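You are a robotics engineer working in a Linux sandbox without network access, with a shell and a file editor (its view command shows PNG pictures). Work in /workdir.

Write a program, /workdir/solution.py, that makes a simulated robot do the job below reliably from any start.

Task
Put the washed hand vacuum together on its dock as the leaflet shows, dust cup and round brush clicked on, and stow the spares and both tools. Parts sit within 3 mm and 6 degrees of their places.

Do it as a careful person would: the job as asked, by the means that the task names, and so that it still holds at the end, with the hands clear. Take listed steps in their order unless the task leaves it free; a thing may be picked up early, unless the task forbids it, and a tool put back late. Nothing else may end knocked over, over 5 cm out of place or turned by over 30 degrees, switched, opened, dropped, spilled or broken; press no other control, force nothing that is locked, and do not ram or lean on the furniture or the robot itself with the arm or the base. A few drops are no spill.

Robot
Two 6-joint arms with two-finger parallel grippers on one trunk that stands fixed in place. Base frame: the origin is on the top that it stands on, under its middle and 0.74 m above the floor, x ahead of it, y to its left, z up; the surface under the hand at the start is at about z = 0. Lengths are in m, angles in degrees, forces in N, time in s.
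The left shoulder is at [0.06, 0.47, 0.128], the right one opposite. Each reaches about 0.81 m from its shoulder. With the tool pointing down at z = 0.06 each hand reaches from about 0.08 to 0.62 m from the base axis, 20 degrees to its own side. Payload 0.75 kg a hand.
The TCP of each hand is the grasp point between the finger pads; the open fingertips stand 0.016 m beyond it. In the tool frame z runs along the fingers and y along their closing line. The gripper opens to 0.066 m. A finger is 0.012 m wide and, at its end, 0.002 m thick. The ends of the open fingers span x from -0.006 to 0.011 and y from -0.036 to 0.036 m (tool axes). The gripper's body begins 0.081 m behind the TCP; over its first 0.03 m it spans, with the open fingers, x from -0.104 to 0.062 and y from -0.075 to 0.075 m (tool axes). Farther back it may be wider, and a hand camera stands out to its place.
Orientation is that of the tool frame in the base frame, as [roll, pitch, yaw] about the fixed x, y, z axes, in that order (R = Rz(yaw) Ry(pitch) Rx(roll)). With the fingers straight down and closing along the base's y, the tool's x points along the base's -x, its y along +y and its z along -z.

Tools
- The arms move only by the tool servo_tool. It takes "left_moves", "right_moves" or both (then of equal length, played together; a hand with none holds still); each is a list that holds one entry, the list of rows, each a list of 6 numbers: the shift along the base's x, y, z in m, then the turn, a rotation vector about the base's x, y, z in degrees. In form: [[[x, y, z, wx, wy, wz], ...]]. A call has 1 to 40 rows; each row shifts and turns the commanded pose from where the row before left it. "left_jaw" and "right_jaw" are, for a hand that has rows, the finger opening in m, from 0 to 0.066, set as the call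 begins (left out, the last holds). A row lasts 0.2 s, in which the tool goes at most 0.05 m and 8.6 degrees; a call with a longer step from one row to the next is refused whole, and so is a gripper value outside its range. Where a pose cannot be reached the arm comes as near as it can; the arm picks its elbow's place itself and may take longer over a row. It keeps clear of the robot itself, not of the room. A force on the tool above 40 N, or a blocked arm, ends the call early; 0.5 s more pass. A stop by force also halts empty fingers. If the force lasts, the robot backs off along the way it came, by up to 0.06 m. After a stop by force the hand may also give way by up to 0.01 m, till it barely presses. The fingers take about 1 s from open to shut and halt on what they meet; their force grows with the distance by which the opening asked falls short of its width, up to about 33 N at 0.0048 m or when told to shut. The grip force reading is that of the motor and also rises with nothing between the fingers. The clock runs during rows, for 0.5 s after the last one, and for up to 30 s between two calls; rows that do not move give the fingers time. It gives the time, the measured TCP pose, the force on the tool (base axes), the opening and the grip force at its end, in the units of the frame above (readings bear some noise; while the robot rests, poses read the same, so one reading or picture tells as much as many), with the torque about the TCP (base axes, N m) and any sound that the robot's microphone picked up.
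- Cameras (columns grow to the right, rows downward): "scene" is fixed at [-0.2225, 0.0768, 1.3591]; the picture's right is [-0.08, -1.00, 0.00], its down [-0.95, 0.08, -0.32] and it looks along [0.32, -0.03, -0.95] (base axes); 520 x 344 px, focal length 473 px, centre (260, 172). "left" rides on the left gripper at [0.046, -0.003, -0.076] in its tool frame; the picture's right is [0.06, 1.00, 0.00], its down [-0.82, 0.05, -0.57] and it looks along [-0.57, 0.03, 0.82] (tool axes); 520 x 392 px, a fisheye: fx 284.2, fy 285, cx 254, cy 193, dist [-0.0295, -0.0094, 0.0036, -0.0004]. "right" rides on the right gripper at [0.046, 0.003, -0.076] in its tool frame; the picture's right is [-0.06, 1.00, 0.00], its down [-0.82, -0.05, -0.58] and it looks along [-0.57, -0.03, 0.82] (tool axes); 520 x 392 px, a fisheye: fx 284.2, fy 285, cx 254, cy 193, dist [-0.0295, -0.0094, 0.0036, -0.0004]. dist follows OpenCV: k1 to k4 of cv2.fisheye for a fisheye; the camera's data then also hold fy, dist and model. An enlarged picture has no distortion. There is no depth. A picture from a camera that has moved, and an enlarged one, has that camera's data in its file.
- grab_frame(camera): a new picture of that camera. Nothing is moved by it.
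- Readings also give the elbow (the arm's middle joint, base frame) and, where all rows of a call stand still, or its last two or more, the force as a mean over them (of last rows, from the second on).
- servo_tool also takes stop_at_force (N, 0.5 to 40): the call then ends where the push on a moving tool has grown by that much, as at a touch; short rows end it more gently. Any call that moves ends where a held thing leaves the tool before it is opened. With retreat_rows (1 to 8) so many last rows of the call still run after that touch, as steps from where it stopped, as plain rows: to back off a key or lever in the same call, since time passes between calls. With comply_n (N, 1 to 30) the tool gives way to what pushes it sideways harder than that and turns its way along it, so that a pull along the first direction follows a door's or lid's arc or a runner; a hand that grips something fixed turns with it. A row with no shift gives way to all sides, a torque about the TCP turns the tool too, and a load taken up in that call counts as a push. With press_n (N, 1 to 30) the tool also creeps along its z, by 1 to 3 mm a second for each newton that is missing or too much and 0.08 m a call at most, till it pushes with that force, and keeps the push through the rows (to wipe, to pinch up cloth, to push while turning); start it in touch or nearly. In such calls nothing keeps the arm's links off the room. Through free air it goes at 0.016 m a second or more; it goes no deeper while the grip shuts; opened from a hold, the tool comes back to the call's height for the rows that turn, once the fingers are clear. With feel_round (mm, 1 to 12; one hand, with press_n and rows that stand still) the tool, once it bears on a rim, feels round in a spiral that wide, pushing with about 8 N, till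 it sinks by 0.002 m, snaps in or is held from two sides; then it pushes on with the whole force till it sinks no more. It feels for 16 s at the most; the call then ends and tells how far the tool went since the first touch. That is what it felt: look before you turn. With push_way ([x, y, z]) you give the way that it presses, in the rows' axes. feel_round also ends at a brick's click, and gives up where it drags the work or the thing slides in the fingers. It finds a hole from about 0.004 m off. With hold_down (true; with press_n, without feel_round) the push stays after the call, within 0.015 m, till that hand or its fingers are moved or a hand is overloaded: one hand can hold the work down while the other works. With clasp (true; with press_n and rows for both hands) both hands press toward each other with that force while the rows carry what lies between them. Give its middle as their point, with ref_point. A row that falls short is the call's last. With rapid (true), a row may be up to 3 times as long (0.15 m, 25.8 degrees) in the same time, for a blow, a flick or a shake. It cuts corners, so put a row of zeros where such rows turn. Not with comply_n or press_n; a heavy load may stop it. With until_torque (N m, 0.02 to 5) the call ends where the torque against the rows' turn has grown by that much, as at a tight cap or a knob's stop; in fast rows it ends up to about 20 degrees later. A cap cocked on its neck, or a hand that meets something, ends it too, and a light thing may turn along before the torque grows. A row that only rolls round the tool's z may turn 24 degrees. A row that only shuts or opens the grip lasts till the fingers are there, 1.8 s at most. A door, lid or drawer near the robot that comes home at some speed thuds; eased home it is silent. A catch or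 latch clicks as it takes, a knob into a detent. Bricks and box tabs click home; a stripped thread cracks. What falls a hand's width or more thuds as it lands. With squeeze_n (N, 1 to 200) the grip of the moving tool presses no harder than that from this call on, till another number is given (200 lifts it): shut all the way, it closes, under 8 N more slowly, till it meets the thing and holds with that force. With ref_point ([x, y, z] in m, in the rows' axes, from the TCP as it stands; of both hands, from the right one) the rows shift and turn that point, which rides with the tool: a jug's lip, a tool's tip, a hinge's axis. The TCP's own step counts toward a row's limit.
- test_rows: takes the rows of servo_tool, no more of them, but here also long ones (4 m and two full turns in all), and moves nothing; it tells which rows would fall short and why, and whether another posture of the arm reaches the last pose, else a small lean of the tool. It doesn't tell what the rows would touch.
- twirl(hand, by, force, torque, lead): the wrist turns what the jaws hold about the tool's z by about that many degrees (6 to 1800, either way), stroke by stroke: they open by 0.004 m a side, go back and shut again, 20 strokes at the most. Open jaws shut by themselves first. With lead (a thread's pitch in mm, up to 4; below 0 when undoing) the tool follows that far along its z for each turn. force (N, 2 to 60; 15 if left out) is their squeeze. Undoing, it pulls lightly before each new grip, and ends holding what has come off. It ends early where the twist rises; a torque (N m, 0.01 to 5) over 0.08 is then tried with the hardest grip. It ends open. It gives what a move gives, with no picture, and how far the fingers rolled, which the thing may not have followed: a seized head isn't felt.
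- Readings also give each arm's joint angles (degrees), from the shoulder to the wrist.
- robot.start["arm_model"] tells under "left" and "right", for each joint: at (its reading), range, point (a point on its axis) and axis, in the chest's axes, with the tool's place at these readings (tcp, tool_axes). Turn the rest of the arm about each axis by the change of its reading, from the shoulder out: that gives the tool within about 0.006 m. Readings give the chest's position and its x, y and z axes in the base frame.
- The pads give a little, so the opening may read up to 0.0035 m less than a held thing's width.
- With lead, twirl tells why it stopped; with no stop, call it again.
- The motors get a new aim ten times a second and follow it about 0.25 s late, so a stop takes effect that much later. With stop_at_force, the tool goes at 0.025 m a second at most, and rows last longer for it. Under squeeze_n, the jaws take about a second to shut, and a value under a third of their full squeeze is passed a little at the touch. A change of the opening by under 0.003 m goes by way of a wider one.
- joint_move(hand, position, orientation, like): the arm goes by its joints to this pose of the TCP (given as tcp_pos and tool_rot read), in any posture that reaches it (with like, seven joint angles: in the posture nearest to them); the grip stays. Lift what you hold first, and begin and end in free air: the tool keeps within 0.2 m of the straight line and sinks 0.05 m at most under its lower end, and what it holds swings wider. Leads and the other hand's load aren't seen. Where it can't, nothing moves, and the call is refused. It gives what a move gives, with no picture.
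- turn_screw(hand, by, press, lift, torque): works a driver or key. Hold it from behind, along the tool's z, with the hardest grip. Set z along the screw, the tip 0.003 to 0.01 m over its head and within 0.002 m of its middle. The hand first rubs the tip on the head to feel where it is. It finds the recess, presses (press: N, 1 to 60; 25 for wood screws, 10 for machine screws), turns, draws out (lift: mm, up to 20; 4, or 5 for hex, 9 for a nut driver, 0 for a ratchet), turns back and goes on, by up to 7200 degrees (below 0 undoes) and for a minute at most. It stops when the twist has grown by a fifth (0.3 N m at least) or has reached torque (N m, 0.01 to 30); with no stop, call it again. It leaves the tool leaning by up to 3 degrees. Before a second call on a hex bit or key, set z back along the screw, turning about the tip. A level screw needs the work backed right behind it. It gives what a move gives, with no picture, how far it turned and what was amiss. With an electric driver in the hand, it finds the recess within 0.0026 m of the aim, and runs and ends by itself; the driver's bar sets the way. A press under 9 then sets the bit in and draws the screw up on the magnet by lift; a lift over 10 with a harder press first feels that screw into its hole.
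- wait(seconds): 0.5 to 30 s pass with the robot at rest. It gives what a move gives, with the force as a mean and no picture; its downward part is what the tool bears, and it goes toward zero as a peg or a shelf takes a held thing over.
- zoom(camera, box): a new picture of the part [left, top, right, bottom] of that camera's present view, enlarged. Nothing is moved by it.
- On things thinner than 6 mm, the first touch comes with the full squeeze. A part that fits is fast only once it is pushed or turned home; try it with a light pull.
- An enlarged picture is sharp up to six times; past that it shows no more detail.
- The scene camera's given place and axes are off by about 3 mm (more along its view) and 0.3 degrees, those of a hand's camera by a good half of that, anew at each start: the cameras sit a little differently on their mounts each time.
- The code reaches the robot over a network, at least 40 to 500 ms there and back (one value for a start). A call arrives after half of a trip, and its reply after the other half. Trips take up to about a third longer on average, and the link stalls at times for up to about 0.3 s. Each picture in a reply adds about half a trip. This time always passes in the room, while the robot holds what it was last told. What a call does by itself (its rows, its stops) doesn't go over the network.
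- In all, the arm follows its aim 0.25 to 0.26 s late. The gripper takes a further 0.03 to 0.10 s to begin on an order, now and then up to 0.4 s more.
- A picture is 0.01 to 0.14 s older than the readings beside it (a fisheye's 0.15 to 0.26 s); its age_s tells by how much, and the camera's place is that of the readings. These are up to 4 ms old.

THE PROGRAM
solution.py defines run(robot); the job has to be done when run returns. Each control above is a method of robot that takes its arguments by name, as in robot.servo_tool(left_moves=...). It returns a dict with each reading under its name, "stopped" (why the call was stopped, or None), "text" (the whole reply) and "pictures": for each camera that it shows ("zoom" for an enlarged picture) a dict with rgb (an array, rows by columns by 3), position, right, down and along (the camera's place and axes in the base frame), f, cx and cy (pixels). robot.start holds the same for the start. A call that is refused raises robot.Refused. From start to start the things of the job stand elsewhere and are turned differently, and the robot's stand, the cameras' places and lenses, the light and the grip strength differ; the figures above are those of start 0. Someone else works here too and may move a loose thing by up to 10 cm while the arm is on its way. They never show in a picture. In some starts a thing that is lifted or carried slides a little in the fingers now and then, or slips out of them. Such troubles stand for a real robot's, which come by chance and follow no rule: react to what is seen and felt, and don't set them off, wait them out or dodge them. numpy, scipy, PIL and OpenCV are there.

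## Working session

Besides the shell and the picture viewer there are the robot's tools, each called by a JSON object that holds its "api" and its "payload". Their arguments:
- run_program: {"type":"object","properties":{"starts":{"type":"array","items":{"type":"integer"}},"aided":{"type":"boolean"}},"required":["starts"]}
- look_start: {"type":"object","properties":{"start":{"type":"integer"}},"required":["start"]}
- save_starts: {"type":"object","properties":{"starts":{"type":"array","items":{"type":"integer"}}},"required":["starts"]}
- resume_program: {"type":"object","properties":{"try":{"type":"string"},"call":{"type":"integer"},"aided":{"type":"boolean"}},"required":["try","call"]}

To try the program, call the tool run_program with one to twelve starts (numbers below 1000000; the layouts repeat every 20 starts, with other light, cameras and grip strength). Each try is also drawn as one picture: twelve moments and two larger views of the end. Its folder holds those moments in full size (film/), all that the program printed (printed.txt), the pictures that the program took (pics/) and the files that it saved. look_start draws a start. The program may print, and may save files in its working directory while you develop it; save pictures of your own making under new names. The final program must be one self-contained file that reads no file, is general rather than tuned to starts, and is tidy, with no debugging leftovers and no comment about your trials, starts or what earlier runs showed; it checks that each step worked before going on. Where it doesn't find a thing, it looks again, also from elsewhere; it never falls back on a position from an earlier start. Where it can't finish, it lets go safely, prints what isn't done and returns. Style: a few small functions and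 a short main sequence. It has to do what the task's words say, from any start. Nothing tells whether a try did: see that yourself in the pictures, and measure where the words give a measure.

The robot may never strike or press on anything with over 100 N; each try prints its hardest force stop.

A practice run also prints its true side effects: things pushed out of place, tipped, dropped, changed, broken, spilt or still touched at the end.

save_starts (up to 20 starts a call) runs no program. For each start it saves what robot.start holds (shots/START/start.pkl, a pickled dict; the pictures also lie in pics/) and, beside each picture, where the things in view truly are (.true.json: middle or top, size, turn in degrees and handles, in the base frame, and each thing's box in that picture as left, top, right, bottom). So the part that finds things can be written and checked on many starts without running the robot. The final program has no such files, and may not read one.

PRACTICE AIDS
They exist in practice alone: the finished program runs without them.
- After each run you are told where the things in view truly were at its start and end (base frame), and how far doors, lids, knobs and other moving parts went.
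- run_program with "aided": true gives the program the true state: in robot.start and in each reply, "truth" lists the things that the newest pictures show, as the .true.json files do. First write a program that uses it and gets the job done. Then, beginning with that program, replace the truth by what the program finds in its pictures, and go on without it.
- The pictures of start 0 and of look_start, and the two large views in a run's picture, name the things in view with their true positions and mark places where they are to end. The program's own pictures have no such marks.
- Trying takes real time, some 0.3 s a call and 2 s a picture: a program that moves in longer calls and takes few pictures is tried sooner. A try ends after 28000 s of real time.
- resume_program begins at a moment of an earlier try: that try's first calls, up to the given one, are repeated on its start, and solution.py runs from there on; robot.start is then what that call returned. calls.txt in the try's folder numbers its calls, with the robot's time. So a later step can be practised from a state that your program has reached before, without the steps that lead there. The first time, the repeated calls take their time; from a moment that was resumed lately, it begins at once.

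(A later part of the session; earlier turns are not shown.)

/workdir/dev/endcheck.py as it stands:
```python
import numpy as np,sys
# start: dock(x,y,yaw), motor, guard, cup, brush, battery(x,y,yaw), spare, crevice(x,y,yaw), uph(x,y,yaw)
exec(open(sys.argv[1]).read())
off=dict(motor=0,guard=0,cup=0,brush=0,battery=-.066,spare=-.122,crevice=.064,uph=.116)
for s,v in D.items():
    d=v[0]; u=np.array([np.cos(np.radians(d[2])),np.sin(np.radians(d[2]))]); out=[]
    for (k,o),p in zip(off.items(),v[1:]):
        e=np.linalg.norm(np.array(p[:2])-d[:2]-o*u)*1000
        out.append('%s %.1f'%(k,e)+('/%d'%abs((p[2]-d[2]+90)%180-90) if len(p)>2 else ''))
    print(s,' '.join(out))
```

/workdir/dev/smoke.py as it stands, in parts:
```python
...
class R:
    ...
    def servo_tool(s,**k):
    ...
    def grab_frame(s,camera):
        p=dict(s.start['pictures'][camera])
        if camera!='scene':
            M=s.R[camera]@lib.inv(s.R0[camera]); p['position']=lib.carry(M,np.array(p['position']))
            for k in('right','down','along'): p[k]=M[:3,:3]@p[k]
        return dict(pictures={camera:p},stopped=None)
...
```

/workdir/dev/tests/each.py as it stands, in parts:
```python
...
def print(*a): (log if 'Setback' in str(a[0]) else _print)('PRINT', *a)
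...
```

View /tmp/m.png

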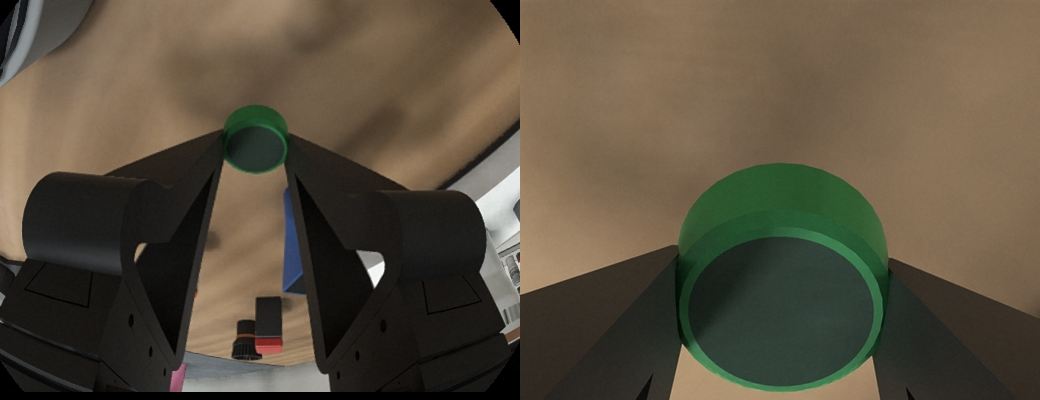

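```bash
cat > /workdir/solution.py <<'E'
DEEPER=0.005
def run(robot):
    def go(rows,**k):
        r=robot.servo_tool(left_moves=[rows],**k); g=robot.grab_frame(camera='left')
        print(r['t'],r['left_tcp_pos'],r['left_opening'],r['stopped'],[(t['centre'],t['tilt']) for t in g.get('truth',[]) if 'disc' in t['name']])
    Z=[0]*6
    go([Z])
    if DEEPER: go([[0,0,-DEEPER/2,0,0,0]]*2+[Z]*2)
    go([Z],left_jaw=0)
    go([[0,0,.008,0,0,0]]*6+[Z])
    go([[0,0,.024,0,0,0]]*6+[[.022,0,0,0,0,0]]*8+[Z]*3)
    go([[-.02,0,0,0,0,0]]*5+[[.02,0,0,0,0,0]]*5+[Z]*3)
E
```

```text
(no output)
```

{"api": "resume_program", "payload": {"try": "067_start364", "call": 80, "aided": true}}

```text
start 364: the program ran to its end; ended at 107 s after 12 calls; force stops 0; side effects: vac disc is still touched; picture: runs/069_start364/film.png
truly, at the start (base frame, m): charging dock middle [0.353, 0.026, 0.026], turned 89.0 degrees; motor unit middle [0.199, 0.092, 0.067], turned 23.0 degrees; scent disc middle [0.148, 0.0, 0.006], turned 162.0 degrees; pleated filter middle [0.064, 0.219, 0.028], turned -149.0 degrees; mesh guard middle [0.221, 0.272, 0.026], turned 77.0 degrees; spare battery middle [0.32, -0.203, 0.031], turned 130.0 degrees; pleated filter middle [0.176, -0.13, 0.028], turned -96.0 degrees; crevice tool middle [0.418, -0.183, 0.058], turned -156.0 degrees; upholstery tool middle [0.221, -0.041, 0.03], turned 18.0 degrees; dust cup middle [0.336, 0.23, 0.053], turned -25.0 degrees; round dusting brush middle [0.347, -0.286, 0.028], turned -131.0 degrees; leaflet middle [0.564, 0.016, 0.133], turned -92.0 degrees
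truly, at the end (base frame, m): charging dock middle [0.353, 0.026, 0.026], turned 89.0 degrees; motor unit middle [0.352, 0.026, 0.075], turned 33.0 degrees; scent disc middle [0.326, 0.001, 0.193], turned 161.0 degrees; pleated filter middle [0.064, 0.219, 0.028], turned -149.0 degrees; mesh guard middle [0.221, 0.272, 0.026], turned 77.0 degrees; spare battery middle [0.32, -0.203, 0.031], turned 130.0 degrees; pleated filter middle [0.176, -0.13, 0.028], turned -96.0 degrees; crevice tool middle [0.418, -0.183, 0.058], turned -156.0 degrees; upholstery tool middle [0.221, -0.041, 0.03], turned 18.0 degrees; dust cup middle [0.336, 0.23, 0.053], turned -25.0 degrees; round dusting brush middle [0.347, -0.286, 0.028], turned -131.0 degrees; leaflet middle [0.564, 0.016, 0.133], turned -92.0 degrees
94.9 [0.1471, -0.0051, 0.0194] 0.047 None [([0.148, 0.0, 0.006], 0)]
96.3 [0.1469, -0.0041, 0.0153] 0.047 None [([0.148, 0.0, 0.006], 0)]
97.6 [0.1472, -0.0032, 0.0139] 0.023 None [([0.149, 0.0, 0.006], 0)]
99.7 [0.1454, 0.005, 0.0391] 0.0229 None [([0.147, 0.009, 0.031], 3)]
103.7 [0.321, -0.002, 0.2003] 0.0229 None [([0.322, 0.003, 0.192], 1)]
107.1 [0.3249, -0.0046, 0.2011] 0.0229 None [([0.326, 0.001, 0.193], 1)]
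```

```bash
cd /workdir/dev && cp ../solution.py probe_depth.py && cp final_064.py ../solution.py
```

```text
(no output)
```

```bash
cd /workdir/dev && sed 's/^DEEPER=.*/DEEPER=0/' probe_depth.py > ../solution.py
```

```text
(no output)
```

{"api": "resume_program", "payload": {"try": "067_start364", "call": 80, "aided": true}}

```text
start 364: the program ran to its end; ended at 106 s after 10 calls; force stops 0; side effects: vac disc is still touched; picture: runs/070_start364/film.png
truly, at the start (base frame, m): charging dock middle [0.353, 0.026, 0.026], turned 89.0 degrees; motor unit middle [0.199, 0.092, 0.067], turned 23.0 degrees; scent disc middle [0.148, 0.0, 0.006], turned 162.0 degrees; pleated filter middle [0.064, 0.219, 0.028], turned -149.0 degrees; mesh guard middle [0.221, 0.272, 0.026], turned 77.0 degrees; spare battery middle [0.32, -0.203, 0.031], turned 130.0 degrees; pleated filter middle [0.176, -0.13, 0.028], turned -96.0 degrees; crevice tool middle [0.418, -0.183, 0.058], turned -156.0 degrees; upholstery tool middle [0.221, -0.041, 0.03], turned 18.0 degrees; dust cup middle [0.336, 0.23, 0.053], turned -25.0 degrees; round dusting brush middle [0.347, -0.286, 0.028], turned -131.0 degrees; leaflet middle [0.564, 0.016, 0.133], turned -92.0 degrees
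truly, at the end (base frame, m): charging dock middle [0.353, 0.026, 0.026], turned 89.0 degrees; motor unit middle [0.352, 0.026, 0.075], turned 33.0 degrees; scent disc middle [0.323, 0.004, 0.193], turned 161.0 degrees; pleated filter middle [0.064, 0.219, 0.028], turned -149.0 degrees; mesh guard middle [0.221, 0.272, 0.026], turned 77.0 degrees; spare battery middle [0.32, -0.203, 0.031], turned 130.0 degrees; pleated filter middle [0.176, -0.13, 0.028], turned -96.0 degrees; crevice tool middle [0.418, -0.183, 0.058], turned -156.0 degrees; upholstery tool middle [0.221, -0.041, 0.03], turned 18.0 degrees; dust cup middle [0.336, 0.23, 0.053], turned -25.0 degrees; round dusting brush middle [0.347, -0.286, 0.028], turned -131.0 degrees; leaflet middle [0.564, 0.016, 0.133], turned -92.0 degrees
94.9 [0.1469, -0.005, 0.0194] 0.047 None [([0.148, 0.0, 0.006], 0)]
96.1 [0.1469, -0.0049, 0.0183] 0.022 None [([0.148, -0.001, 0.006], 0)]
98.2 [0.1468, 0.0029, 0.0447] 0.022 None [([0.148, 0.008, 0.032], 3)]
102.3 [0.3216, -0.0041, 0.2062] 0.022 None [([0.322, 0.002, 0.193], 0)]
105.5 [0.3221, -0.0018, 0.2063] 0.022 None [([0.323, 0.004, 0.193], 0)]
```

```bash
cd /workdir/dev && cp final_064.py ../solution.py; grep -n "'disc': \[(25" ../runs/*/solution.py | grep -v LYING | sed 's/_start[0-9]*\/solution.py:[0-9]*//' | uniq | awk '{k=$0; sub(/^[^ ]* */,"",k); if(k!=p) print; p=k}'; grep -n "Step('scent" ../runs/*/solution.py | sed 's/_start[0-9]*\/solution.py:[0-9]*//' | uniq | awk '{k=$0; sub(/^[^ ]* */,"",k); if(k!=p) print; p=k}'; grep -n "^def travel" -A40 src/*.py; grep -n "'motor': Shape" -A8 src/b_shapes.py; grep -n "^FINGER" -A3 src/*.py
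```

```text
../runs/009:    'disc': [(25, 11, None, 15)],
../runs/014:    'disc': [(25, 13.5, None, 0)],
../runs/015:    'disc': [(25, 15.5, None, 0)],
../runs/018:    Step('scent disc', 'disc', ['motor'], 0, 117, [141], drop=19.5),
../runs/047:    Step('scent disc', 'disc', ['motor'], 0, 117, [141], drop=20),
src/e_plan.py:209:def travel(world, arm, goal):
src/e_plan.py-210-    """Go to a pose in free air. Its height is what the arm backs off to if its work there fails."""
src/e_plan.py-211-    arm.free_height = 0
src/e_plan.py-212-    arm.follow(find_way(world, arm, goal), 35 * MM)
src/e_plan.py-213-    arm.free_height = goal[2, 3]
src/e_plan.py-214-
src/e_plan.py-215-
src/e_plan.py-216-def park(world, arm):
src/e_plan.py-217-    """Take an arm out to its side, where it hides little of the table."""
src/e_plan.py-218-    arm.retreat()
src/e_plan.py-219-    goal = pose(arm.shoulder * [1, 1, 0]) @ turned(12 * np.sign(arm.shoulder[1])) @ pose([0.38, 0, 0.23], [0, np.pi, 0])
src/e_plan.py-220-    if norm(step_between(arm.tool, goal)[:3]) > 0.04:
src/e_plan.py-221-        travel(world, arm, moved(goal, UP * 0.05 * bool(arm.load)))
src/e_plan.py-222-
src/e_plan.py-223-
src/e_plan.py-224-def park_both(world):
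src/e_plan.py-225-    for arm in sorted(world.arms, key=lambda arm: arm.tool[2, 3] - arm.free_height):
src/e_plan.py-226-        park(world, arm)
src/e_plan.py-227-
src/e_plan.py-228-
src/e_plan.py-229-def viewpoint(world, arm, points, but=(), distance=0.2, slope=25, side=0):
src/e_plan.py-230-    """A tool pose from which the hand's camera has a free view of points."""
src/e_plan.py-231-    middle = points.mean(axis=0)
src/e_plan.py-232-    ahead = np.arctan2(*(middle - arm.shoulder)[1::-1]) + side * DEG
src/e_plan.py-233-    options = list(product(range(-60, 61, 15), (-10, 0, 12, 25), (0, 0.04, 0.09), (-12, 0, 15)))
src/e_plan.py-234-    poses = []
src/e_plan.py-235-    for swing, steeper, farther, off in options:
src/e_plan.py-236-        down = (slope + steeper) * DEG
src/e_plan.py-237-        turn = pose(middle, UP * (ahead + swing * DEG))
src/e_plan.py-238-        eye = (distance + farther) * np.array([-np.cos(down), 0, np.sin(down)])
src/e_plan.py-239-        poses.append(turn @ pose(eye, [0, down + (125 - off) * DEG, 0]) @ pose(-arm.lens.frame[:3, 3]))
src/e_plan.py-240-    q = arm.joints_for(poses)
src/e_plan.py-241-    room = world.room(arm, q, gripper_balls(OPEN)).min(axis=1)
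src/e_plan.py-242-    cost = norm(np.array(options) / [50, 20, 0.06, 25]) ** 2 + ((0.04 - room).clip(0) / 0.012) ** 2
src/e_plan.py-243-    cost += world.staleness(poses)
src/e_plan.py-244-    cost[(room < 15 * MM) | (arm.leeway(q) < 10 * DEG)] = np.inf
src/e_plan.py-245-    best = (np.inf, None)
src/e_plan.py-246-    for i in np.argsort(cost):
src/e_plan.py-247-        if cost[i] < best[0]:
src/e_plan.py-248-            seen = in_sight((poses[i] @ arm.lens.frame)[:3, 3], points, world.placed(but), arm.other.body())
src/e_plan.py-249-            best = min(best, (cost[i] + 15 * (1 - seen.mean()), i))
161:    'motor': Shape(Solid([(0, 19.7, 'white'), (4, 22.5), (66, 22.5), (88.5, 27), (114, 27, 'copper'),
162-                          (121, 27, 'white'), (125, 27), (125.01, 22.5), (131, 22.5), (133, 21.1)],
163-                         [(0, (133, 14.1, 'white'))], bore=(109, 13.5))),
164-    'disc': Shape(Solid([(0, 11, 'green'), (1.2, 12.4), (10.9, 12.4), (12.1, 11.2)], [(0, (12.3, 10.15, 'felt'))])),
165-    'filter': Shape(Solid([(0, 11.2, 'orange'), (2, 12.7), (12, 12.7), (12.01, 14.9), (16, 14.9, 'white'),
166-                           (50, 14.9, 'orange'), (53, 14.9), (55, 13)])),
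167-    'guard': Shape(Solid([(0, 19.6, 'steel'), (48.8, 19.6), (52, 17, 'steel')], [(0, (0, 16.6, 'steel'))])),
168-    'cup': Shape(Solid([(0, 27.6, 'smoke'), (6.2, 27.6, 'smoke'), (6.21, 27), (68, 27), (77, 23.5), (85, 11.2),
169-                        (103, 11.2), (105, 10)]), clear=True),
src/d_arm.py:7:FINGER_ROWS = [(0, 5.4, 0.6, 0.05), (50, 16.2, 9.2, 0.05)]
src/d_arm.py:8:FINGER_END = Shape(Solid(FINGER_ROWS, spacing=1))
src/d_arm.py:9:FINGER = Shape(Solid(FINGER_ROWS + [(59, 18, 11, 0.05), (68, 27, 12, 0.05), (78, 28, 12, 0.05),
src/d_arm.py-10-                                    (95, 19, 12, 0.05)]))
src/d_arm.py-11-
src/d_arm.py-12-# An arm's errors: of the six joint readings, of its foot's place, and a rest at the tool (shift and
```

```bash
cd /workdir/dev && cmp ../solution.py final_064.py && cmp ../solution.py ../runs/067_start370/solution.py && echo "solution.py is the file of run 067"; cat > e067.txt <<'E'
D={357:[(.301,.096,-92),(.301,.095),(.302,.095),(.301,.095),(.301,.095),(.304,.161,-92),(.305,.217),(.299,.032,88),(.297,-.02,-93)],
360:[(.348,.055,-70),(.348,.055),(.348,.055),(.348,.055),(.348,.055),(.326,.117,-70),(.308,.17),(.369,-.004,109),(.387,-.053,-71)],
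361:[(.33,.05,-86),(.331,.049),(.331,.05),(.331,.049),(.331,.049),(.326,.116,95),(.322,.171),(.335,-.014,94),(.339,-.065,-86)],
362:[(.353,.112,-87),(.353,.112),(.353,.112),(.353,.112),(.353,.112),(.35,.177,-87),(.347,.233),(.356,.049,-86),(.359,-.003,93)],
363:[(.334,-.06,-90),(.334,-.06),(.333,-.059),(.334,-.06),(.334,-.06),(.334,.005,90),(.334,.061),(.334,-.123,-90),(.334,-.176,-91)],
365:[(.334,.04,-90),(.333,.04),(.333,.039),(.333,.04),(.333,.04),(.334,.105,90),(.334,.161),(.334,-.024,90),(.335,-.076,90)],
366:[(.385,.049,-83),(.384,.05),(.385,.05),(.384,.05),(.384,.05),(.378,.115,97),(.371,.17),(.392,-.014,-83),(.398,-.065,-84)],
367:[(.345,.02,-91),(.346,.019),(.346,.019),(.346,.019),(.346,.019),(.346,.085,-91),(.349,.141),(.345,-.044,89),(.343,-.096,89)],
368:[(.425,-.053,-90),(.425,-.052),(.425,-.052),(.425,-.052),(.425,-.052),(.426,.012,90),(.426,.068),(.425,-.116,-89),(.424,-.168,90)],
369:[(.239,.045,90),(.239,.045),(.239,.046),(.239,.045),(.239,.045),(.24,-.02,90),(.24,-.076),(.239,.108,-89),(.239,.16,91)],
370:[(.317,.059,-88),(.317,.059),(.317,.058),(.317,.059),(.317,.059),(.315,.124,-88),(.314,.181),(.319,-.004,92),(.32,-.056,-88)]}
E
python3 endcheck.py e067.txt; python3 hidden.py 067 357:.301,.095 360:.348,.055 361:.331,.049 362:.353,.112 363:.334,-.06 365:.333,.04 366:.384,.05 367:.346,.019 368:.425,-.052 369:.239,.045 370:.317,.059
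```

```text
solution.py is the file of run 067
357 motor 1.0 guard 1.4 cup 1.0 brush 1.0 battery 1.2/0 spare 1.0 crevice 0.2/0 uph 0.1/1
360 motor 0.0 guard 0.0 cup 0.0 brush 0.0 battery 0.6/0 spare 1.8 crevice 1.4/1 uph 1.2/1
361 motor 1.4 guard 1.0 cup 1.4 brush 1.4 battery 0.6/1 spare 0.9 crevice 0.6/0 uph 1.2/0
362 motor 0.0 guard 0.0 cup 0.0 brush 0.0 battery 1.0/0 spare 0.9 crevice 1.0/1 uph 0.8/0
363 motor 0.0 guard 1.4 cup 0.0 brush 0.0 battery 1.0/0 spare 1.0 crevice 1.0/0 uph 0.0/1
365 motor 1.0 guard 1.4 cup 1.0 brush 1.0 battery 1.0/0 spare 1.0 crevice 0.0/0 uph 1.0/0
366 motor 1.4 guard 1.0 cup 1.4 brush 1.4 battery 1.2/0 spare 0.9 crevice 1.0/0 uph 1.6/1
367 motor 1.4 guard 1.4 cup 1.4 brush 1.4 battery 1.0/0 spare 2.1 crevice 1.1/0 uph 0.0/0
368 motor 1.0 guard 1.0 cup 1.0 brush 1.0 battery 1.4/0 spare 1.4 crevice 1.0/1 uph 1.4/0
369 motor 0.0 guard 1.0 cup 0.0 brush 0.0 battery 1.4/0 spare 1.4 crevice 1.0/1 uph 1.0/1
370 motor 0.0 guard 1.0 cup 0.0 brush 0.0 battery 1.0/0 spare 1.3 crevice 1.0/0 uph 1.4/0
```

View /tmp/m.png

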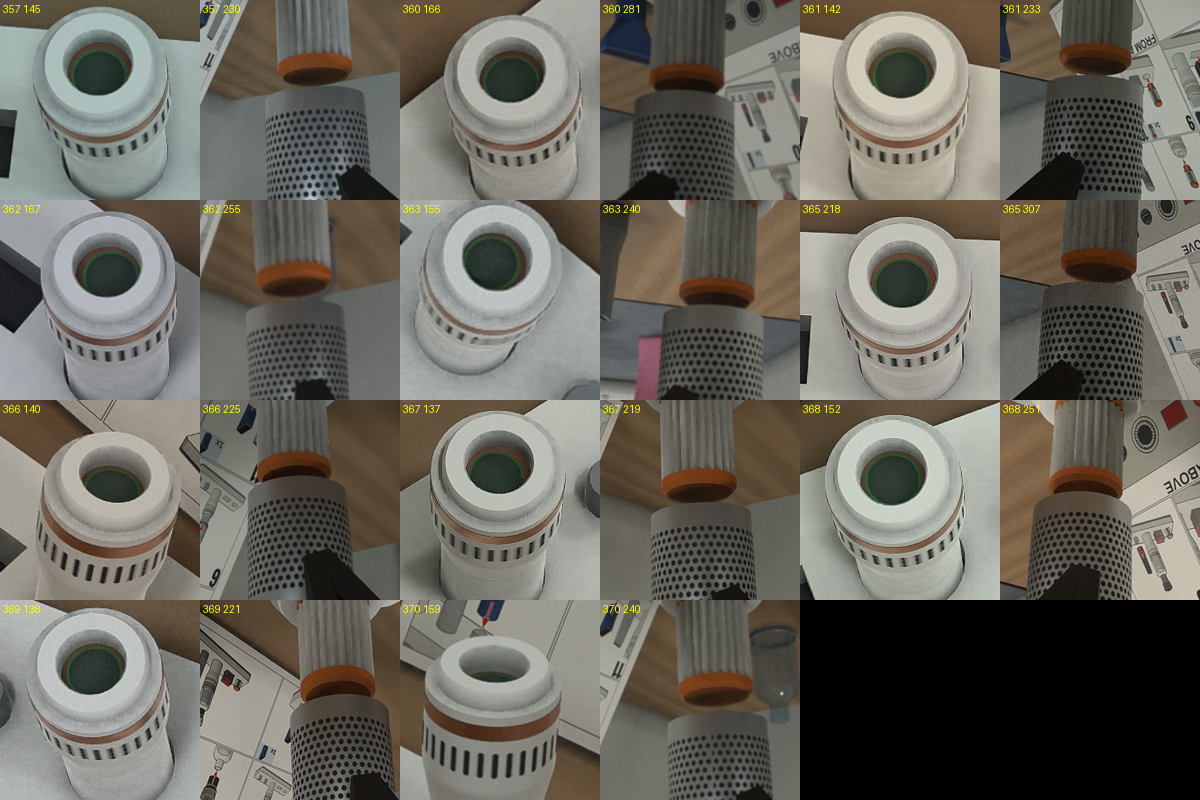

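{"api": "run_program", "payload": {"starts": [371,372,373,374,375,376,377,378,379,384], "aided": false}}

```text
start 371: the program ran to its end; ended at 846 s after 634 calls; force stops 0; side effects: none; picture: runs/071_start371/film.png
truly, at the start (base frame, m): charging dock middle [0.317, 0.044, 0.026], turned -92.0 degrees; motor unit middle [0.141, 0.207, 0.067], turned -19.0 degrees; scent disc middle [0.184, 0.046, 0.006], turned -100.0 degrees; pleated filter middle [0.068, -0.11, 0.028], turned 63.0 degrees; mesh guard middle [0.195, -0.209, 0.026], turned -126.0 degrees; spare battery middle [0.329, -0.234, 0.031], turned 167.0 degrees; pleated filter middle [0.252, 0.275, 0.028], turned -178.0 degrees; crevice tool middle [0.004, -0.132, 0.058], turned 96.0 degrees; upholstery tool middle [0.301, -0.357, 0.03], turned 45.0 degrees; dust cup middle [0.083, 0.116, 0.053], turned -136.0 degrees; round dusting brush middle [0.168, -0.061, 0.028], turned -53.0 degrees; leaflet middle [0.52, -0.138, 0.133], turned -91.0 degrees
truly, at the end (base frame, m): charging dock middle [0.317, 0.044, 0.026], turned -92.0 degrees; motor unit middle [0.317, 0.044, 0.075], turned -7.0 degrees; pleated filter middle [0.322, 0.165, 0.036], turned 132.0 degrees; mesh guard middle [0.317, 0.044, 0.167], turned 159.0 degrees; spare battery middle [0.32, 0.11, 0.039], turned -92.0 degrees; crevice tool middle [0.315, -0.019, 0.09], turned 87.0 degrees; upholstery tool middle [0.312, -0.071, 0.062], turned 88.0 degrees; dust cup middle [0.317, 0.044, 0.186], turned -111.0 degrees; round dusting brush middle [0.317, 0.044, 0.247], turned -17.0 degrees; leaflet middle [0.52, -0.138, 0.133], turned -91.0 degrees
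Setback: the guard is not where it was.
Setback: a joint is loose.
The hand vacuum is together on its dock, and the spares and tools are stowed.

start 372: the program ran to its end; ended at 964 s after 605 calls; force stops 0; side effects: none; picture: runs/071_start372/film.png
truly, at the start (base frame, m): charging dock middle [0.384, 0.09, 0.026], turned -90.0 degrees; motor unit middle [0.485, 0.049, 0.067], turned -101.0 degrees; scent disc middle [0.113, -0.051, 0.006], turned 173.0 degrees; pleated filter middle [0.138, 0.266, 0.028], turned 51.0 degrees; mesh guard middle [0.195, 0.008, 0.026], turned 178.0 degrees; spare battery middle [0.175, 0.135, 0.031], turned 89.0 degrees; pleated filter middle [0.121, 0.054, 0.028], turned 141.0 degrees; crevice tool middle [0.424, -0.152, 0.058], turned -65.0 degrees; upholstery tool middle [0.35, -0.145, 0.03], turned -134.0 degrees; dust cup middle [0.376, 0.327, 0.053], turned 139.0 degrees; round dusting brush middle [0.139, -0.147, 0.028], turned -113.0 degrees; leaflet middle [0.632, 0.1, 0.133], turned -89.0 degrees
truly, at the end (base frame, m): charging dock middle [0.384, 0.09, 0.026], turned -90.0 degrees; motor unit middle [0.384, 0.089, 0.075], turned -101.0 degrees; pleated filter middle [0.385, 0.211, 0.036], turned 68.0 degrees; mesh guard middle [0.384, 0.088, 0.167], turned -159.0 degrees; spare battery middle [0.384, 0.155, 0.039], turned 90.0 degrees; crevice tool middle [0.384, 0.026, 0.09], turned -89.0 degrees; upholstery tool middle [0.385, -0.026, 0.062], turned -90.0 degrees; dust cup middle [0.384, 0.089, 0.186], turned 110.0 degrees; round dusting brush middle [0.384, 0.089, 0.247], turned -83.0 degrees
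The hand vacuum is together on its dock, and the spares and tools are stowed.

start 373: the program ran to its end; ended at 747 s after 594 calls; force stops 0; side effects: none; picture: runs/071_start373/film.png
truly, at the start (base frame, m): charging dock middle [0.383, 0.101, 0.026], turned -91.0 degrees; motor unit middle [0.312, 0.327, 0.067], turned -90.0 degrees; scent disc middle [0.196, 0.038, 0.006], turned -12.0 degrees; pleated filter middle [0.207, 0.222, 0.028], turned 148.0 degrees; mesh guard middle [0.485, -0.072, 0.026], turned -174.0 degrees; spare battery middle [0.241, 0.15, 0.031], turned 69.0 degrees; pleated filter middle [0.251, -0.006, 0.028], turned 103.0 degrees; crevice tool middle [0.414, -0.124, 0.058], turned -169.0 degrees; upholstery tool middle [0.467, -0.25, 0.03], turned -129.0 degrees; dust cup middle [0.46, 0.348, 0.053], turned -54.0 degrees; round dusting brush middle [0.293, -0.232, 0.028], turned 158.0 degrees; leaflet middle [0.623, 0.125, 0.133], turned -91.0 degrees
truly, at the end (base frame, m): charging dock middle [0.383, 0.101, 0.026], turned -91.0 degrees; motor unit middle [0.383, 0.1, 0.075], turned -108.0 degrees; pleated filter middle [0.385, 0.222, 0.036], turned 165.0 degrees; mesh guard middle [0.383, 0.1, 0.167], turned -144.0 degrees; spare battery middle [0.384, 0.166, 0.039], turned -91.0 degrees; crevice tool middle [0.382, 0.037, 0.09], turned -91.0 degrees; upholstery tool middle [0.382, -0.015, 0.062], turned -91.0 degrees; dust cup middle [0.383, 0.1, 0.186], turned -83.0 degrees; round dusting brush middle [0.383, 0.1, 0.247], turned 171.0 degrees
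The hand vacuum is together on its dock, and the spares and tools are stowed.

start 374: the program ran to its end; ended at 921 s after 650 calls; force stops 0; side effects: none; picture: runs/071_start374/film.png
truly, at the start (base frame, m): charging dock middle [0.314, -0.01, 0.026], turned -89.0 degrees; motor unit middle [0.327, 0.21, 0.067], turned 145.0 degrees; scent disc middle [0.443, 0.295, 0.006], turned 169.0 degrees; pleated filter middle [0.184, 0.426, 0.028], turned -39.0 degrees; mesh guard middle [0.14, 0.048, 0.026], turned -107.0 degrees; spare battery middle [0.42, -0.042, 0.031], turned -46.0 degrees; pleated filter middle [0.114, 0.114, 0.028], turned -19.0 degrees; crevice tool middle [0.53, -0.233, 0.058], turned 13.0 degrees; upholstery tool middle [0.233, -0.255, 0.03], turned 0.0 degrees; dust cup middle [0.287, 0.332, 0.053], turned 130.0 degrees; round dusting brush middle [0.415, -0.19, 0.028], turned 93.0 degrees; leaflet middle [0.572, 0.029, 0.133], turned -92.0 degrees
truly, at the end (base frame, m): charging dock middle [0.314, -0.01, 0.026], turned -89.0 degrees; motor unit middle [0.313, -0.011, 0.075], turned 132.0 degrees; pleated filter middle [0.312, 0.111, 0.036], turned 52.0 degrees; mesh guard middle [0.314, -0.01, 0.167], turned -122.0 degrees; spare battery middle [0.313, 0.055, 0.039], turned -89.0 degrees; crevice tool middle [0.315, -0.074, 0.09], turned 91.0 degrees; upholstery tool middle [0.316, -0.125, 0.062], turned 91.0 degrees; dust cup middle [0.313, -0.011, 0.186], turned 88.0 degrees; round dusting brush middle [0.313, -0.011, 0.247], turned 76.0 degrees
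The hand vacuum is together on its dock, and the spares and tools are stowed.

start 375: the program ran to its end; ended at 868 s after 637 calls; force stops 0; side effects: none; picture: runs/071_start375/film.png
truly, at the start (base frame, m): charging dock middle [0.375, -0.017, 0.026], turned -93.0 degrees; motor unit middle [0.212, 0.259, 0.067], turned 112.0 degrees; scent disc middle [0.243, -0.027, 0.006], turned 152.0 degrees; pleated filter middle [0.522, 0.27, 0.028], turned -27.0 degrees; mesh guard middle [0.305, 0.208, 0.026], turned -53.0 degrees; spare battery middle [0.531, -0.353, 0.031], turned 21.0 degrees; pleated filter middle [0.158, -0.058, 0.028], turned -116.0 degrees; crevice tool middle [0.493, 0.035, 0.058], turned 78.0 degrees; upholstery tool middle [0.482, -0.088, 0.03], turned 39.0 degrees; dust cup middle [0.388, 0.322, 0.053], turned -73.0 degrees; round dusting brush middle [0.49, -0.255, 0.028], turned 60.0 degrees; leaflet middle [0.633, -0.01, 0.133], turned -90.0 degrees
truly, at the end (base frame, m): charging dock middle [0.375, -0.017, 0.026], turned -93.0 degrees; motor unit middle [0.376, -0.017, 0.075], turned 110.0 degrees; pleated filter middle [0.381, 0.105, 0.036], turned -59.0 degrees; mesh guard middle [0.375, -0.017, 0.167], turned -115.0 degrees; spare battery middle [0.379, 0.048, 0.039], turned 87.0 degrees; crevice tool middle [0.373, -0.08, 0.09], turned 87.0 degrees; upholstery tool middle [0.371, -0.132, 0.062], turned 87.0 degrees; dust cup middle [0.376, -0.017, 0.186], turned -151.0 degrees; round dusting brush middle [0.376, -0.017, 0.247], turned 132.0 degrees
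The hand vacuum is together on its dock, and the spares and tools are stowed.

start 376: the program ran to its end; ended at 855 s after 635 calls; force stops 0; side effects: none; picture: runs/071_start376/film.png
truly, at the start (base frame, m): charging dock middle [0.382, 0.113, 0.026], turned -102.0 degrees; motor unit middle [0.379, 0.445, 0.067], turned 125.0 degrees; scent disc middle [0.261, -0.193, 0.006], turned 11.0 degrees; pleated filter middle [0.141, 0.26, 0.028], turned 171.0 degrees; mesh guard middle [0.055, 0.251, 0.026], turned 153.0 degrees; spare battery middle [0.211, -0.234, 0.031], turned 92.0 degrees; pleated filter middle [0.225, 0.099, 0.028], turned -148.0 degrees; crevice tool middle [0.233, -0.117, 0.058], turned 134.0 degrees; upholstery tool middle [0.348, -0.229, 0.03], turned 90.0 degrees; dust cup middle [0.308, 0.326, 0.053], turned 92.0 degrees; round dusting brush middle [0.194, 0.034, 0.028], turned 115.0 degrees; leaflet middle [0.583, 0.04, 0.133], turned -90.0 degrees
truly, at the end (base frame, m): charging dock middle [0.382, 0.113, 0.026], turned -102.0 degrees; motor unit middle [0.382, 0.112, 0.075], turned 78.0 degrees; pleated filter middle [0.409, 0.232, 0.036], turned -165.0 degrees; mesh guard middle [0.382, 0.113, 0.167], turned -172.0 degrees; spare battery middle [0.397, 0.177, 0.039], turned 78.0 degrees; crevice tool middle [0.369, 0.051, 0.09], turned 77.0 degrees; upholstery tool middle [0.358, 0.0, 0.062], turned 77.0 degrees; dust cup middle [0.382, 0.112, 0.186], turned 80.0 degrees; round dusting brush middle [0.382, 0.112, 0.247], turned 149.0 degrees
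The hand vacuum is together on its dock, and the spares and tools are stowed.

start 377: the program ran to its end; ended at 896 s after 617 calls; force stops 0; side effects: none; picture: runs/071_start377/film.png
truly, at the start (base frame, m): charging dock middle [0.3, 0.096, 0.026], turned -92.0 degrees; motor unit middle [0.408, 0.128, 0.067], turned 81.0 degrees; scent disc middle [0.161, 0.007, 0.006], turned 118.0 degrees; pleated filter middle [0.304, 0.352, 0.028], turned 58.0 degrees; mesh guard middle [0.269, -0.111, 0.026], turned 117.0 degrees; spare battery middle [0.405, -0.107, 0.031], turned -158.0 degrees; pleated filter middle [0.16, 0.063, 0.028], turned 123.0 degrees; crevice tool middle [0.358, -0.162, 0.058], turned 81.0 degrees; upholstery tool middle [0.384, -0.261, 0.03], turned -171.0 degrees; dust cup middle [0.237, 0.419, 0.053], turned 172.0 degrees; round dusting brush middle [0.127, 0.209, 0.028], turned -112.0 degrees; leaflet middle [0.557, 0.107, 0.133], turned -91.0 degrees
truly, at the end (base frame, m): charging dock middle [0.301, 0.096, 0.026], turned -92.0 degrees; motor unit middle [0.3, 0.095, 0.075], turned 62.0 degrees; pleated filter middle [0.305, 0.217, 0.036], turned 45.0 degrees; mesh guard middle [0.3, 0.096, 0.167], turned 131.0 degrees; spare battery middle [0.303, 0.161, 0.039], turned -92.0 degrees; crevice tool middle [0.299, 0.032, 0.09], turned 88.0 degrees; upholstery tool middle [0.297, -0.02, 0.062], turned -93.0 degrees; dust cup middle [0.3, 0.095, 0.186], turned 127.0 degrees; round dusting brush middle [0.3, 0.095, 0.247], turned -71.0 degrees
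The hand vacuum is together on its dock, and the spares and tools are stowed.

start 378: the program ran to its end; ended at 813 s after 625 calls; force stops 0; side effects: none; picture: runs/071_start378/film.png
truly, at the start (base frame, m): charging dock middle [0.385, 0.028, 0.026], turned -79.0 degrees; motor unit middle [0.307, 0.24, 0.067], turned -93.0 degrees; scent disc middle [0.196, -0.053, 0.006], turned 37.0 degrees; pleated filter middle [0.242, 0.303, 0.028], turned -60.0 degrees; mesh guard middle [0.239, 0.011, 0.026], turned -165.0 degrees; spare battery middle [0.097, -0.055, 0.031], turned -57.0 degrees; pleated filter middle [0.399, 0.249, 0.028], turned 55.0 degrees; crevice tool middle [0.232, -0.13, 0.058], turned -141.0 degrees; upholstery tool middle [0.342, -0.234, 0.03], turned 78.0 degrees; dust cup middle [0.121, 0.156, 0.053], turned 91.0 degrees; round dusting brush middle [0.201, 0.097, 0.028], turned 15.0 degrees; leaflet middle [0.586, 0.042, 0.133], turned -90.0 degrees
truly, at the end (base frame, m): charging dock middle [0.385, 0.028, 0.026], turned -79.0 degrees; motor unit middle [0.385, 0.027, 0.075], turned -97.0 degrees; pleated filter middle [0.362, 0.147, 0.036], turned -50.0 degrees; mesh guard middle [0.386, 0.028, 0.167], turned -142.0 degrees; spare battery middle [0.373, 0.092, 0.039], turned -79.0 degrees; crevice tool middle [0.397, -0.034, 0.09], turned -79.0 degrees; upholstery tool middle [0.408, -0.086, 0.062], turned 101.0 degrees; dust cup middle [0.385, 0.027, 0.186], turned 150.0 degrees; round dusting brush middle [0.385, 0.027, 0.247], turned 143.0 degrees
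The hand vacuum is together on its dock, and the spares and tools are stowed.

start 379: the program ran to its end; ended at 881 s after 634 calls; force stops 0; side effects: none; picture: runs/071_start379/film.png
truly, at the start (base frame, m): charging dock middle [0.37, -0.015, 0.026], turned -91.0 degrees; motor unit middle [0.18, 0.154, 0.067], turned -60.0 degrees; scent disc middle [0.263, -0.051, 0.006], turned -82.0 degrees; pleated filter middle [0.507, 0.292, 0.028], turned -164.0 degrees; mesh guard middle [0.177, 0.267, 0.026], turned 92.0 degrees; spare battery middle [0.47, -0.232, 0.031], turned -95.0 degrees; pleated filter middle [0.302, 0.224, 0.028], turned 36.0 degrees; crevice tool middle [0.199, -0.242, 0.058], turned 154.0 degrees; upholstery tool middle [0.489, -0.362, 0.03], turned 3.0 degrees; dust cup middle [0.474, 0.219, 0.053], turned 89.0 degrees; round dusting brush middle [0.15, 0.033, 0.028], turned 70.0 degrees; leaflet middle [0.624, -0.012, 0.133], turned -92.0 degrees
truly, at the end (base frame, m): charging dock middle [0.37, -0.015, 0.026], turned -91.0 degrees; motor unit middle [0.37, -0.016, 0.075], turned -59.0 degrees; mesh guard middle [0.37, -0.016, 0.167], turned -17.0 degrees; spare battery middle [0.372, 0.05, 0.039], turned -92.0 degrees; pleated filter middle [0.373, 0.106, 0.036], turned 0.0 degrees; crevice tool middle [0.368, -0.079, 0.09], turned -92.0 degrees; upholstery tool middle [0.366, -0.131, 0.062], turned 88.0 degrees; dust cup middle [0.37, -0.016, 0.186], turned 26.0 degrees; round dusting brush middle [0.37, -0.016, 0.247], turned 83.0 degrees
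The hand vacuum is together on its dock, and the spares and tools are stowed.

start 384: the program ran to its end; ended at 867 s after 631 calls; force stops 0; side effects: none; picture: runs/071_start384/film.png
truly, at the start (base frame, m): charging dock middle [0.353, 0.026, 0.026], turned 89.0 degrees; motor unit middle [0.199, 0.092, 0.067], turned 23.0 degrees; scent disc middle [0.148, 0.0, 0.006], turned 162.0 degrees; pleated filter middle [0.064, 0.219, 0.028], turned -149.0 degrees; mesh guard middle [0.221, 0.272, 0.026], turned 77.0 degrees; spare battery middle [0.32, -0.203, 0.031], turned 130.0 degrees; pleated filter middle [0.176, -0.13, 0.028], turned -96.0 degrees; crevice tool middle [0.418, -0.183, 0.058], turned -156.0 degrees; upholstery tool middle [0.221, -0.041, 0.03], turned 18.0 degrees; dust cup middle [0.336, 0.23, 0.053], turned -25.0 degrees; round dusting brush middle [0.347, -0.286, 0.028], turned -131.0 degrees; leaflet middle [0.564, 0.016, 0.133], turned -92.0 degrees
truly, at the end (base frame, m): charging dock middle [0.353, 0.026, 0.026], turned 89.0 degrees; motor unit middle [0.353, 0.026, 0.075], turned 32.0 degrees; pleated filter middle [0.35, -0.095, 0.036], turned 146.0 degrees; mesh guard middle [0.353, 0.026, 0.167], turned 2.0 degrees; spare battery middle [0.352, -0.039, 0.039], turned -92.0 degrees; crevice tool middle [0.354, 0.09, 0.09], turned -91.0 degrees; upholstery tool middle [0.356, 0.142, 0.062], turned -92.0 degrees; dust cup middle [0.353, 0.026, 0.186], turned -74.0 degrees; round dusting brush middle [0.353, 0.026, 0.247], turned 153.0 degrees
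The hand vacuum is together on its dock, and the spares and tools are stowed.
```

```bash
cd /workdir/dev && cmp ../solution.py ../runs/071_start384/solution.py && echo "solution.py is the file of run 071"; cat > e071.txt <<'E'
D={371:[(.317,.044,-92),(.317,.044),(.317,.044),(.317,.044),(.317,.044),(.32,.11,-92),(.322,.165),(.315,-.019,87),(.312,-.071,88)],
372:[(.384,.09,-90),(.384,.089),(.384,.088),(.384,.089),(.384,.089),(.384,.155,90),(.385,.211),(.384,.026,-89),(.385,-.026,-90)],
373:[(.383,.101,-91),(.383,.1),(.383,.1),(.383,.1),(.383,.1),(.384,.166,-91),(.385,.222),(.382,.037,-91),(.382,-.015,-91)],
374:[(.314,-.01,-89),(.313,-.011),(.314,-.01),(.313,-.011),(.313,-.011),(.313,.055,-89),(.312,.111),(.315,-.074,91),(.316,-.125,91)],
375:[(.375,-.017,-93),(.376,-.017),(.375,-.017),(.376,-.017),(.376,-.017),(.379,.048,87),(.381,.105),(.373,-.08,87),(.371,-.132,87)],
376:[(.382,.113,-102),(.382,.112),(.382,.113),(.382,.112),(.382,.112),(.397,.177,78),(.409,.232),(.369,.051,77),(.358,0,77)],
377:[(.301,.096,-92),(.3,.095),(.3,.096),(.3,.095),(.3,.095),(.303,.161,-92),(.305,.217),(.299,.032,88),(.297,-.02,-93)],
378:[(.385,.028,-79),(.385,.027),(.386,.028),(.385,.027),(.385,.027),(.373,.092,-79),(.362,.147),(.397,-.034,-79),(.408,-.086,101)],
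379:[(.37,-.015,-91),(.37,-.016),(.37,-.016),(.37,-.016),(.37,-.016),(.372,.05,-92),(.373,.106),(.368,-.079,-92),(.366,-.131,88)],
384:[(.353,.026,89),(.353,.026),(.353,.026),(.353,.026),(.353,.026),(.352,-.039,-92),(.35,-.095),(.354,.09,-91),(.356,.142,-92)]}
E
python3 endcheck.py e071.txt; python3 hidden.py 071 371:.317,.044 372:.384,.089 373:.383,.1 374:.313,-.011 375:.376,-.017 376:.382,.112 377:.3,.095 378:.385,.027 379:.37,-.016 384:.353,.026; grep -n "def joint_loose" -A8 src/*.py; grep -n "#D\|truth\|open(" ../solution.py
```

```text
solution.py is the file of run 071
371 motor 0.0 guard 0.0 cup 0.0 brush 0.0 battery 0.7/0 spare 1.2 crevice 1.0/1 uph 1.3/0
372 motor 1.0 guard 2.0 cup 1.0 brush 1.0 battery 1.0/0 spare 1.4 crevice 0.0/1 uph 1.0/0
373 motor 1.0 guard 1.0 cup 1.0 brush 1.0 battery 1.0/0 spare 1.0 crevice 0.1/0 uph 1.0/0
374 motor 1.4 guard 0.0 cup 1.4 brush 1.4 battery 1.0/0 spare 1.0 crevice 0.1/0 uph 1.0/0
375 motor 1.0 guard 0.0 cup 1.0 brush 1.0 battery 1.1/0 spare 0.4 crevice 1.6/0 uph 2.2/0
376 motor 1.0 guard 0.0 cup 1.0 brush 1.0 battery 1.4/0 spare 1.7 crevice 0.7/1 uph 0.5/1
377 motor 1.4 guard 1.0 cup 1.4 brush 1.4 battery 1.0/0 spare 1.0 crevice 0.2/0 uph 0.1/1
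378 motor 1.0 guard 1.0 cup 1.0 brush 1.0 battery 1.0/0 spare 0.8 crevice 0.9/0 uph 0.9/0
379 motor 1.0 guard 1.0 cup 1.0 brush 1.0 battery 1.3/1 spare 1.3 crevice 0.9/1 uph 2.0/1
384 motor 0.0 guard 0.0 cup 0.0 brush 0.0 battery 1.0/1 spare 1.3 crevice 0.1/0 uph 1.0/1
src/e_plan.py:84:    def joint_loose(self):
src/e_plan.py-85-        """Whether, by all that was heard, a part that sits in its place has not clicked or has popped off."""
src/e_plan.py-86-        sounds = ''.join(arm.sounds for arm in self.arms)
src/e_plan.py-87-        return sounds.count('snap') - sounds.count('pop') < sum(part.step.clicks for part in self.seated())
src/e_plan.py-88-
src/e_plan.py-89-    def goal(self, step):
src/e_plan.py-90-        return self.one('dock').T @ pose([step.x * MM, 0, step.home * MM])
src/e_plan.py-91-
src/e_plan.py-92-    def guides(self, step):
```

View /tmp/m.png

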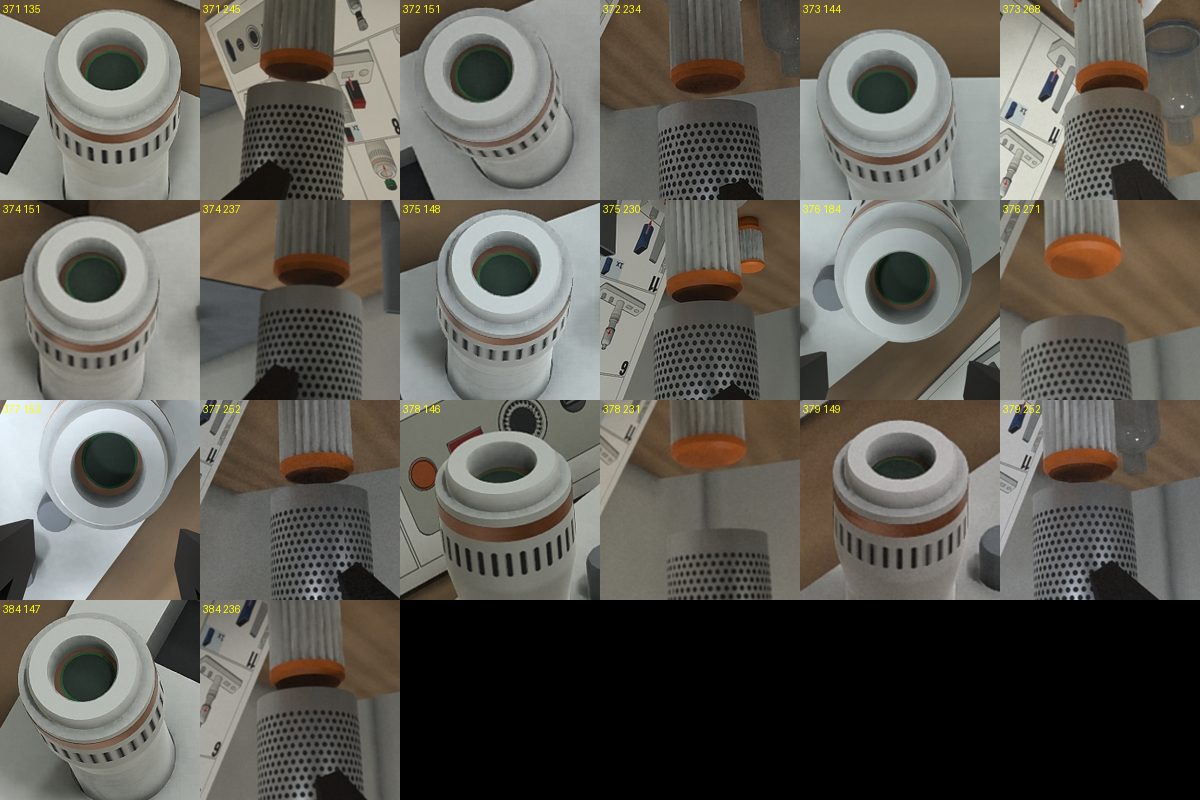

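View /workdir/runs/071_start371/film.png

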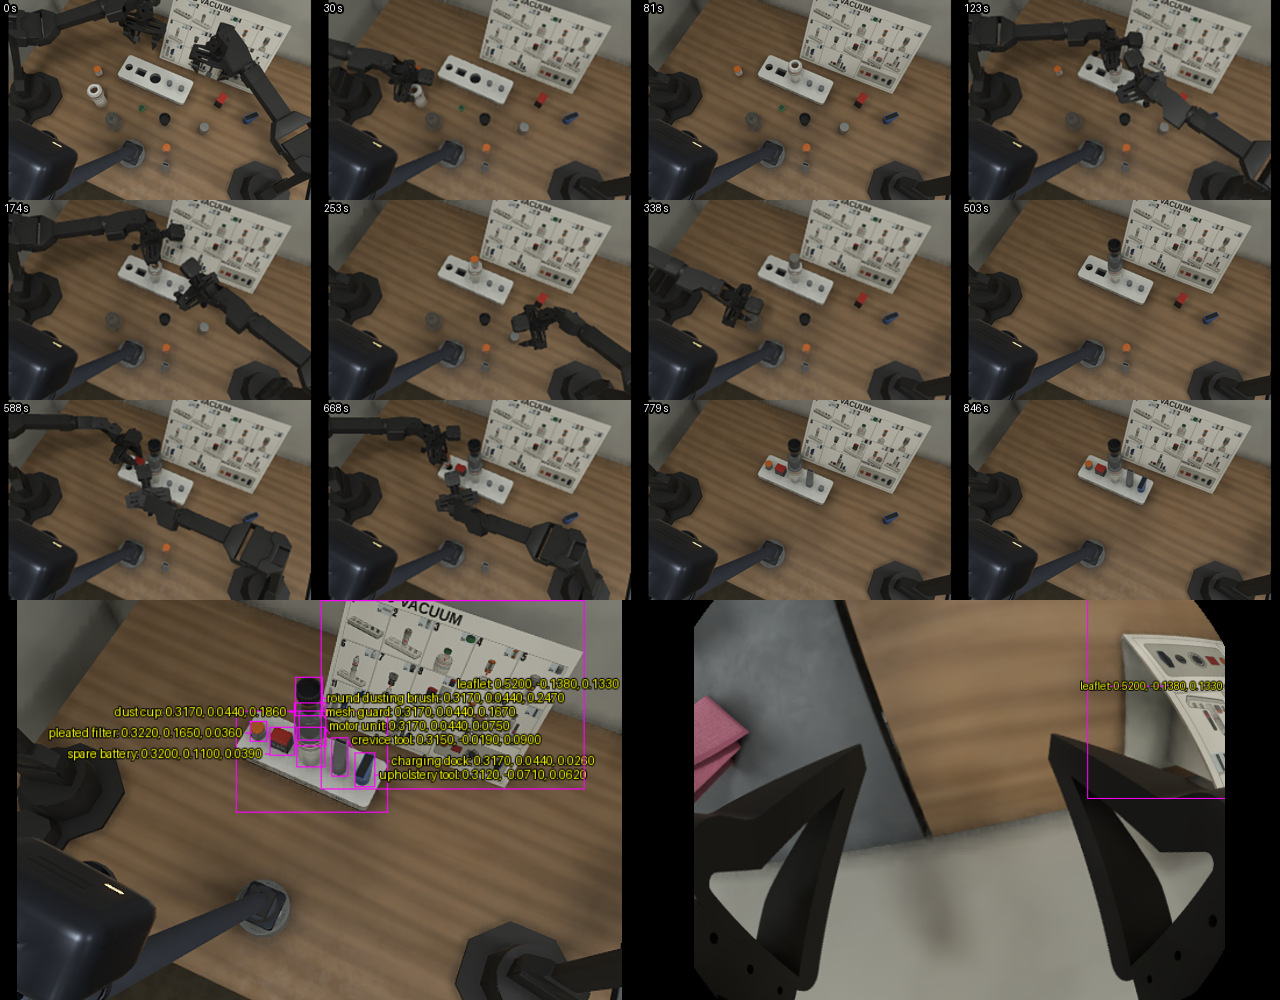

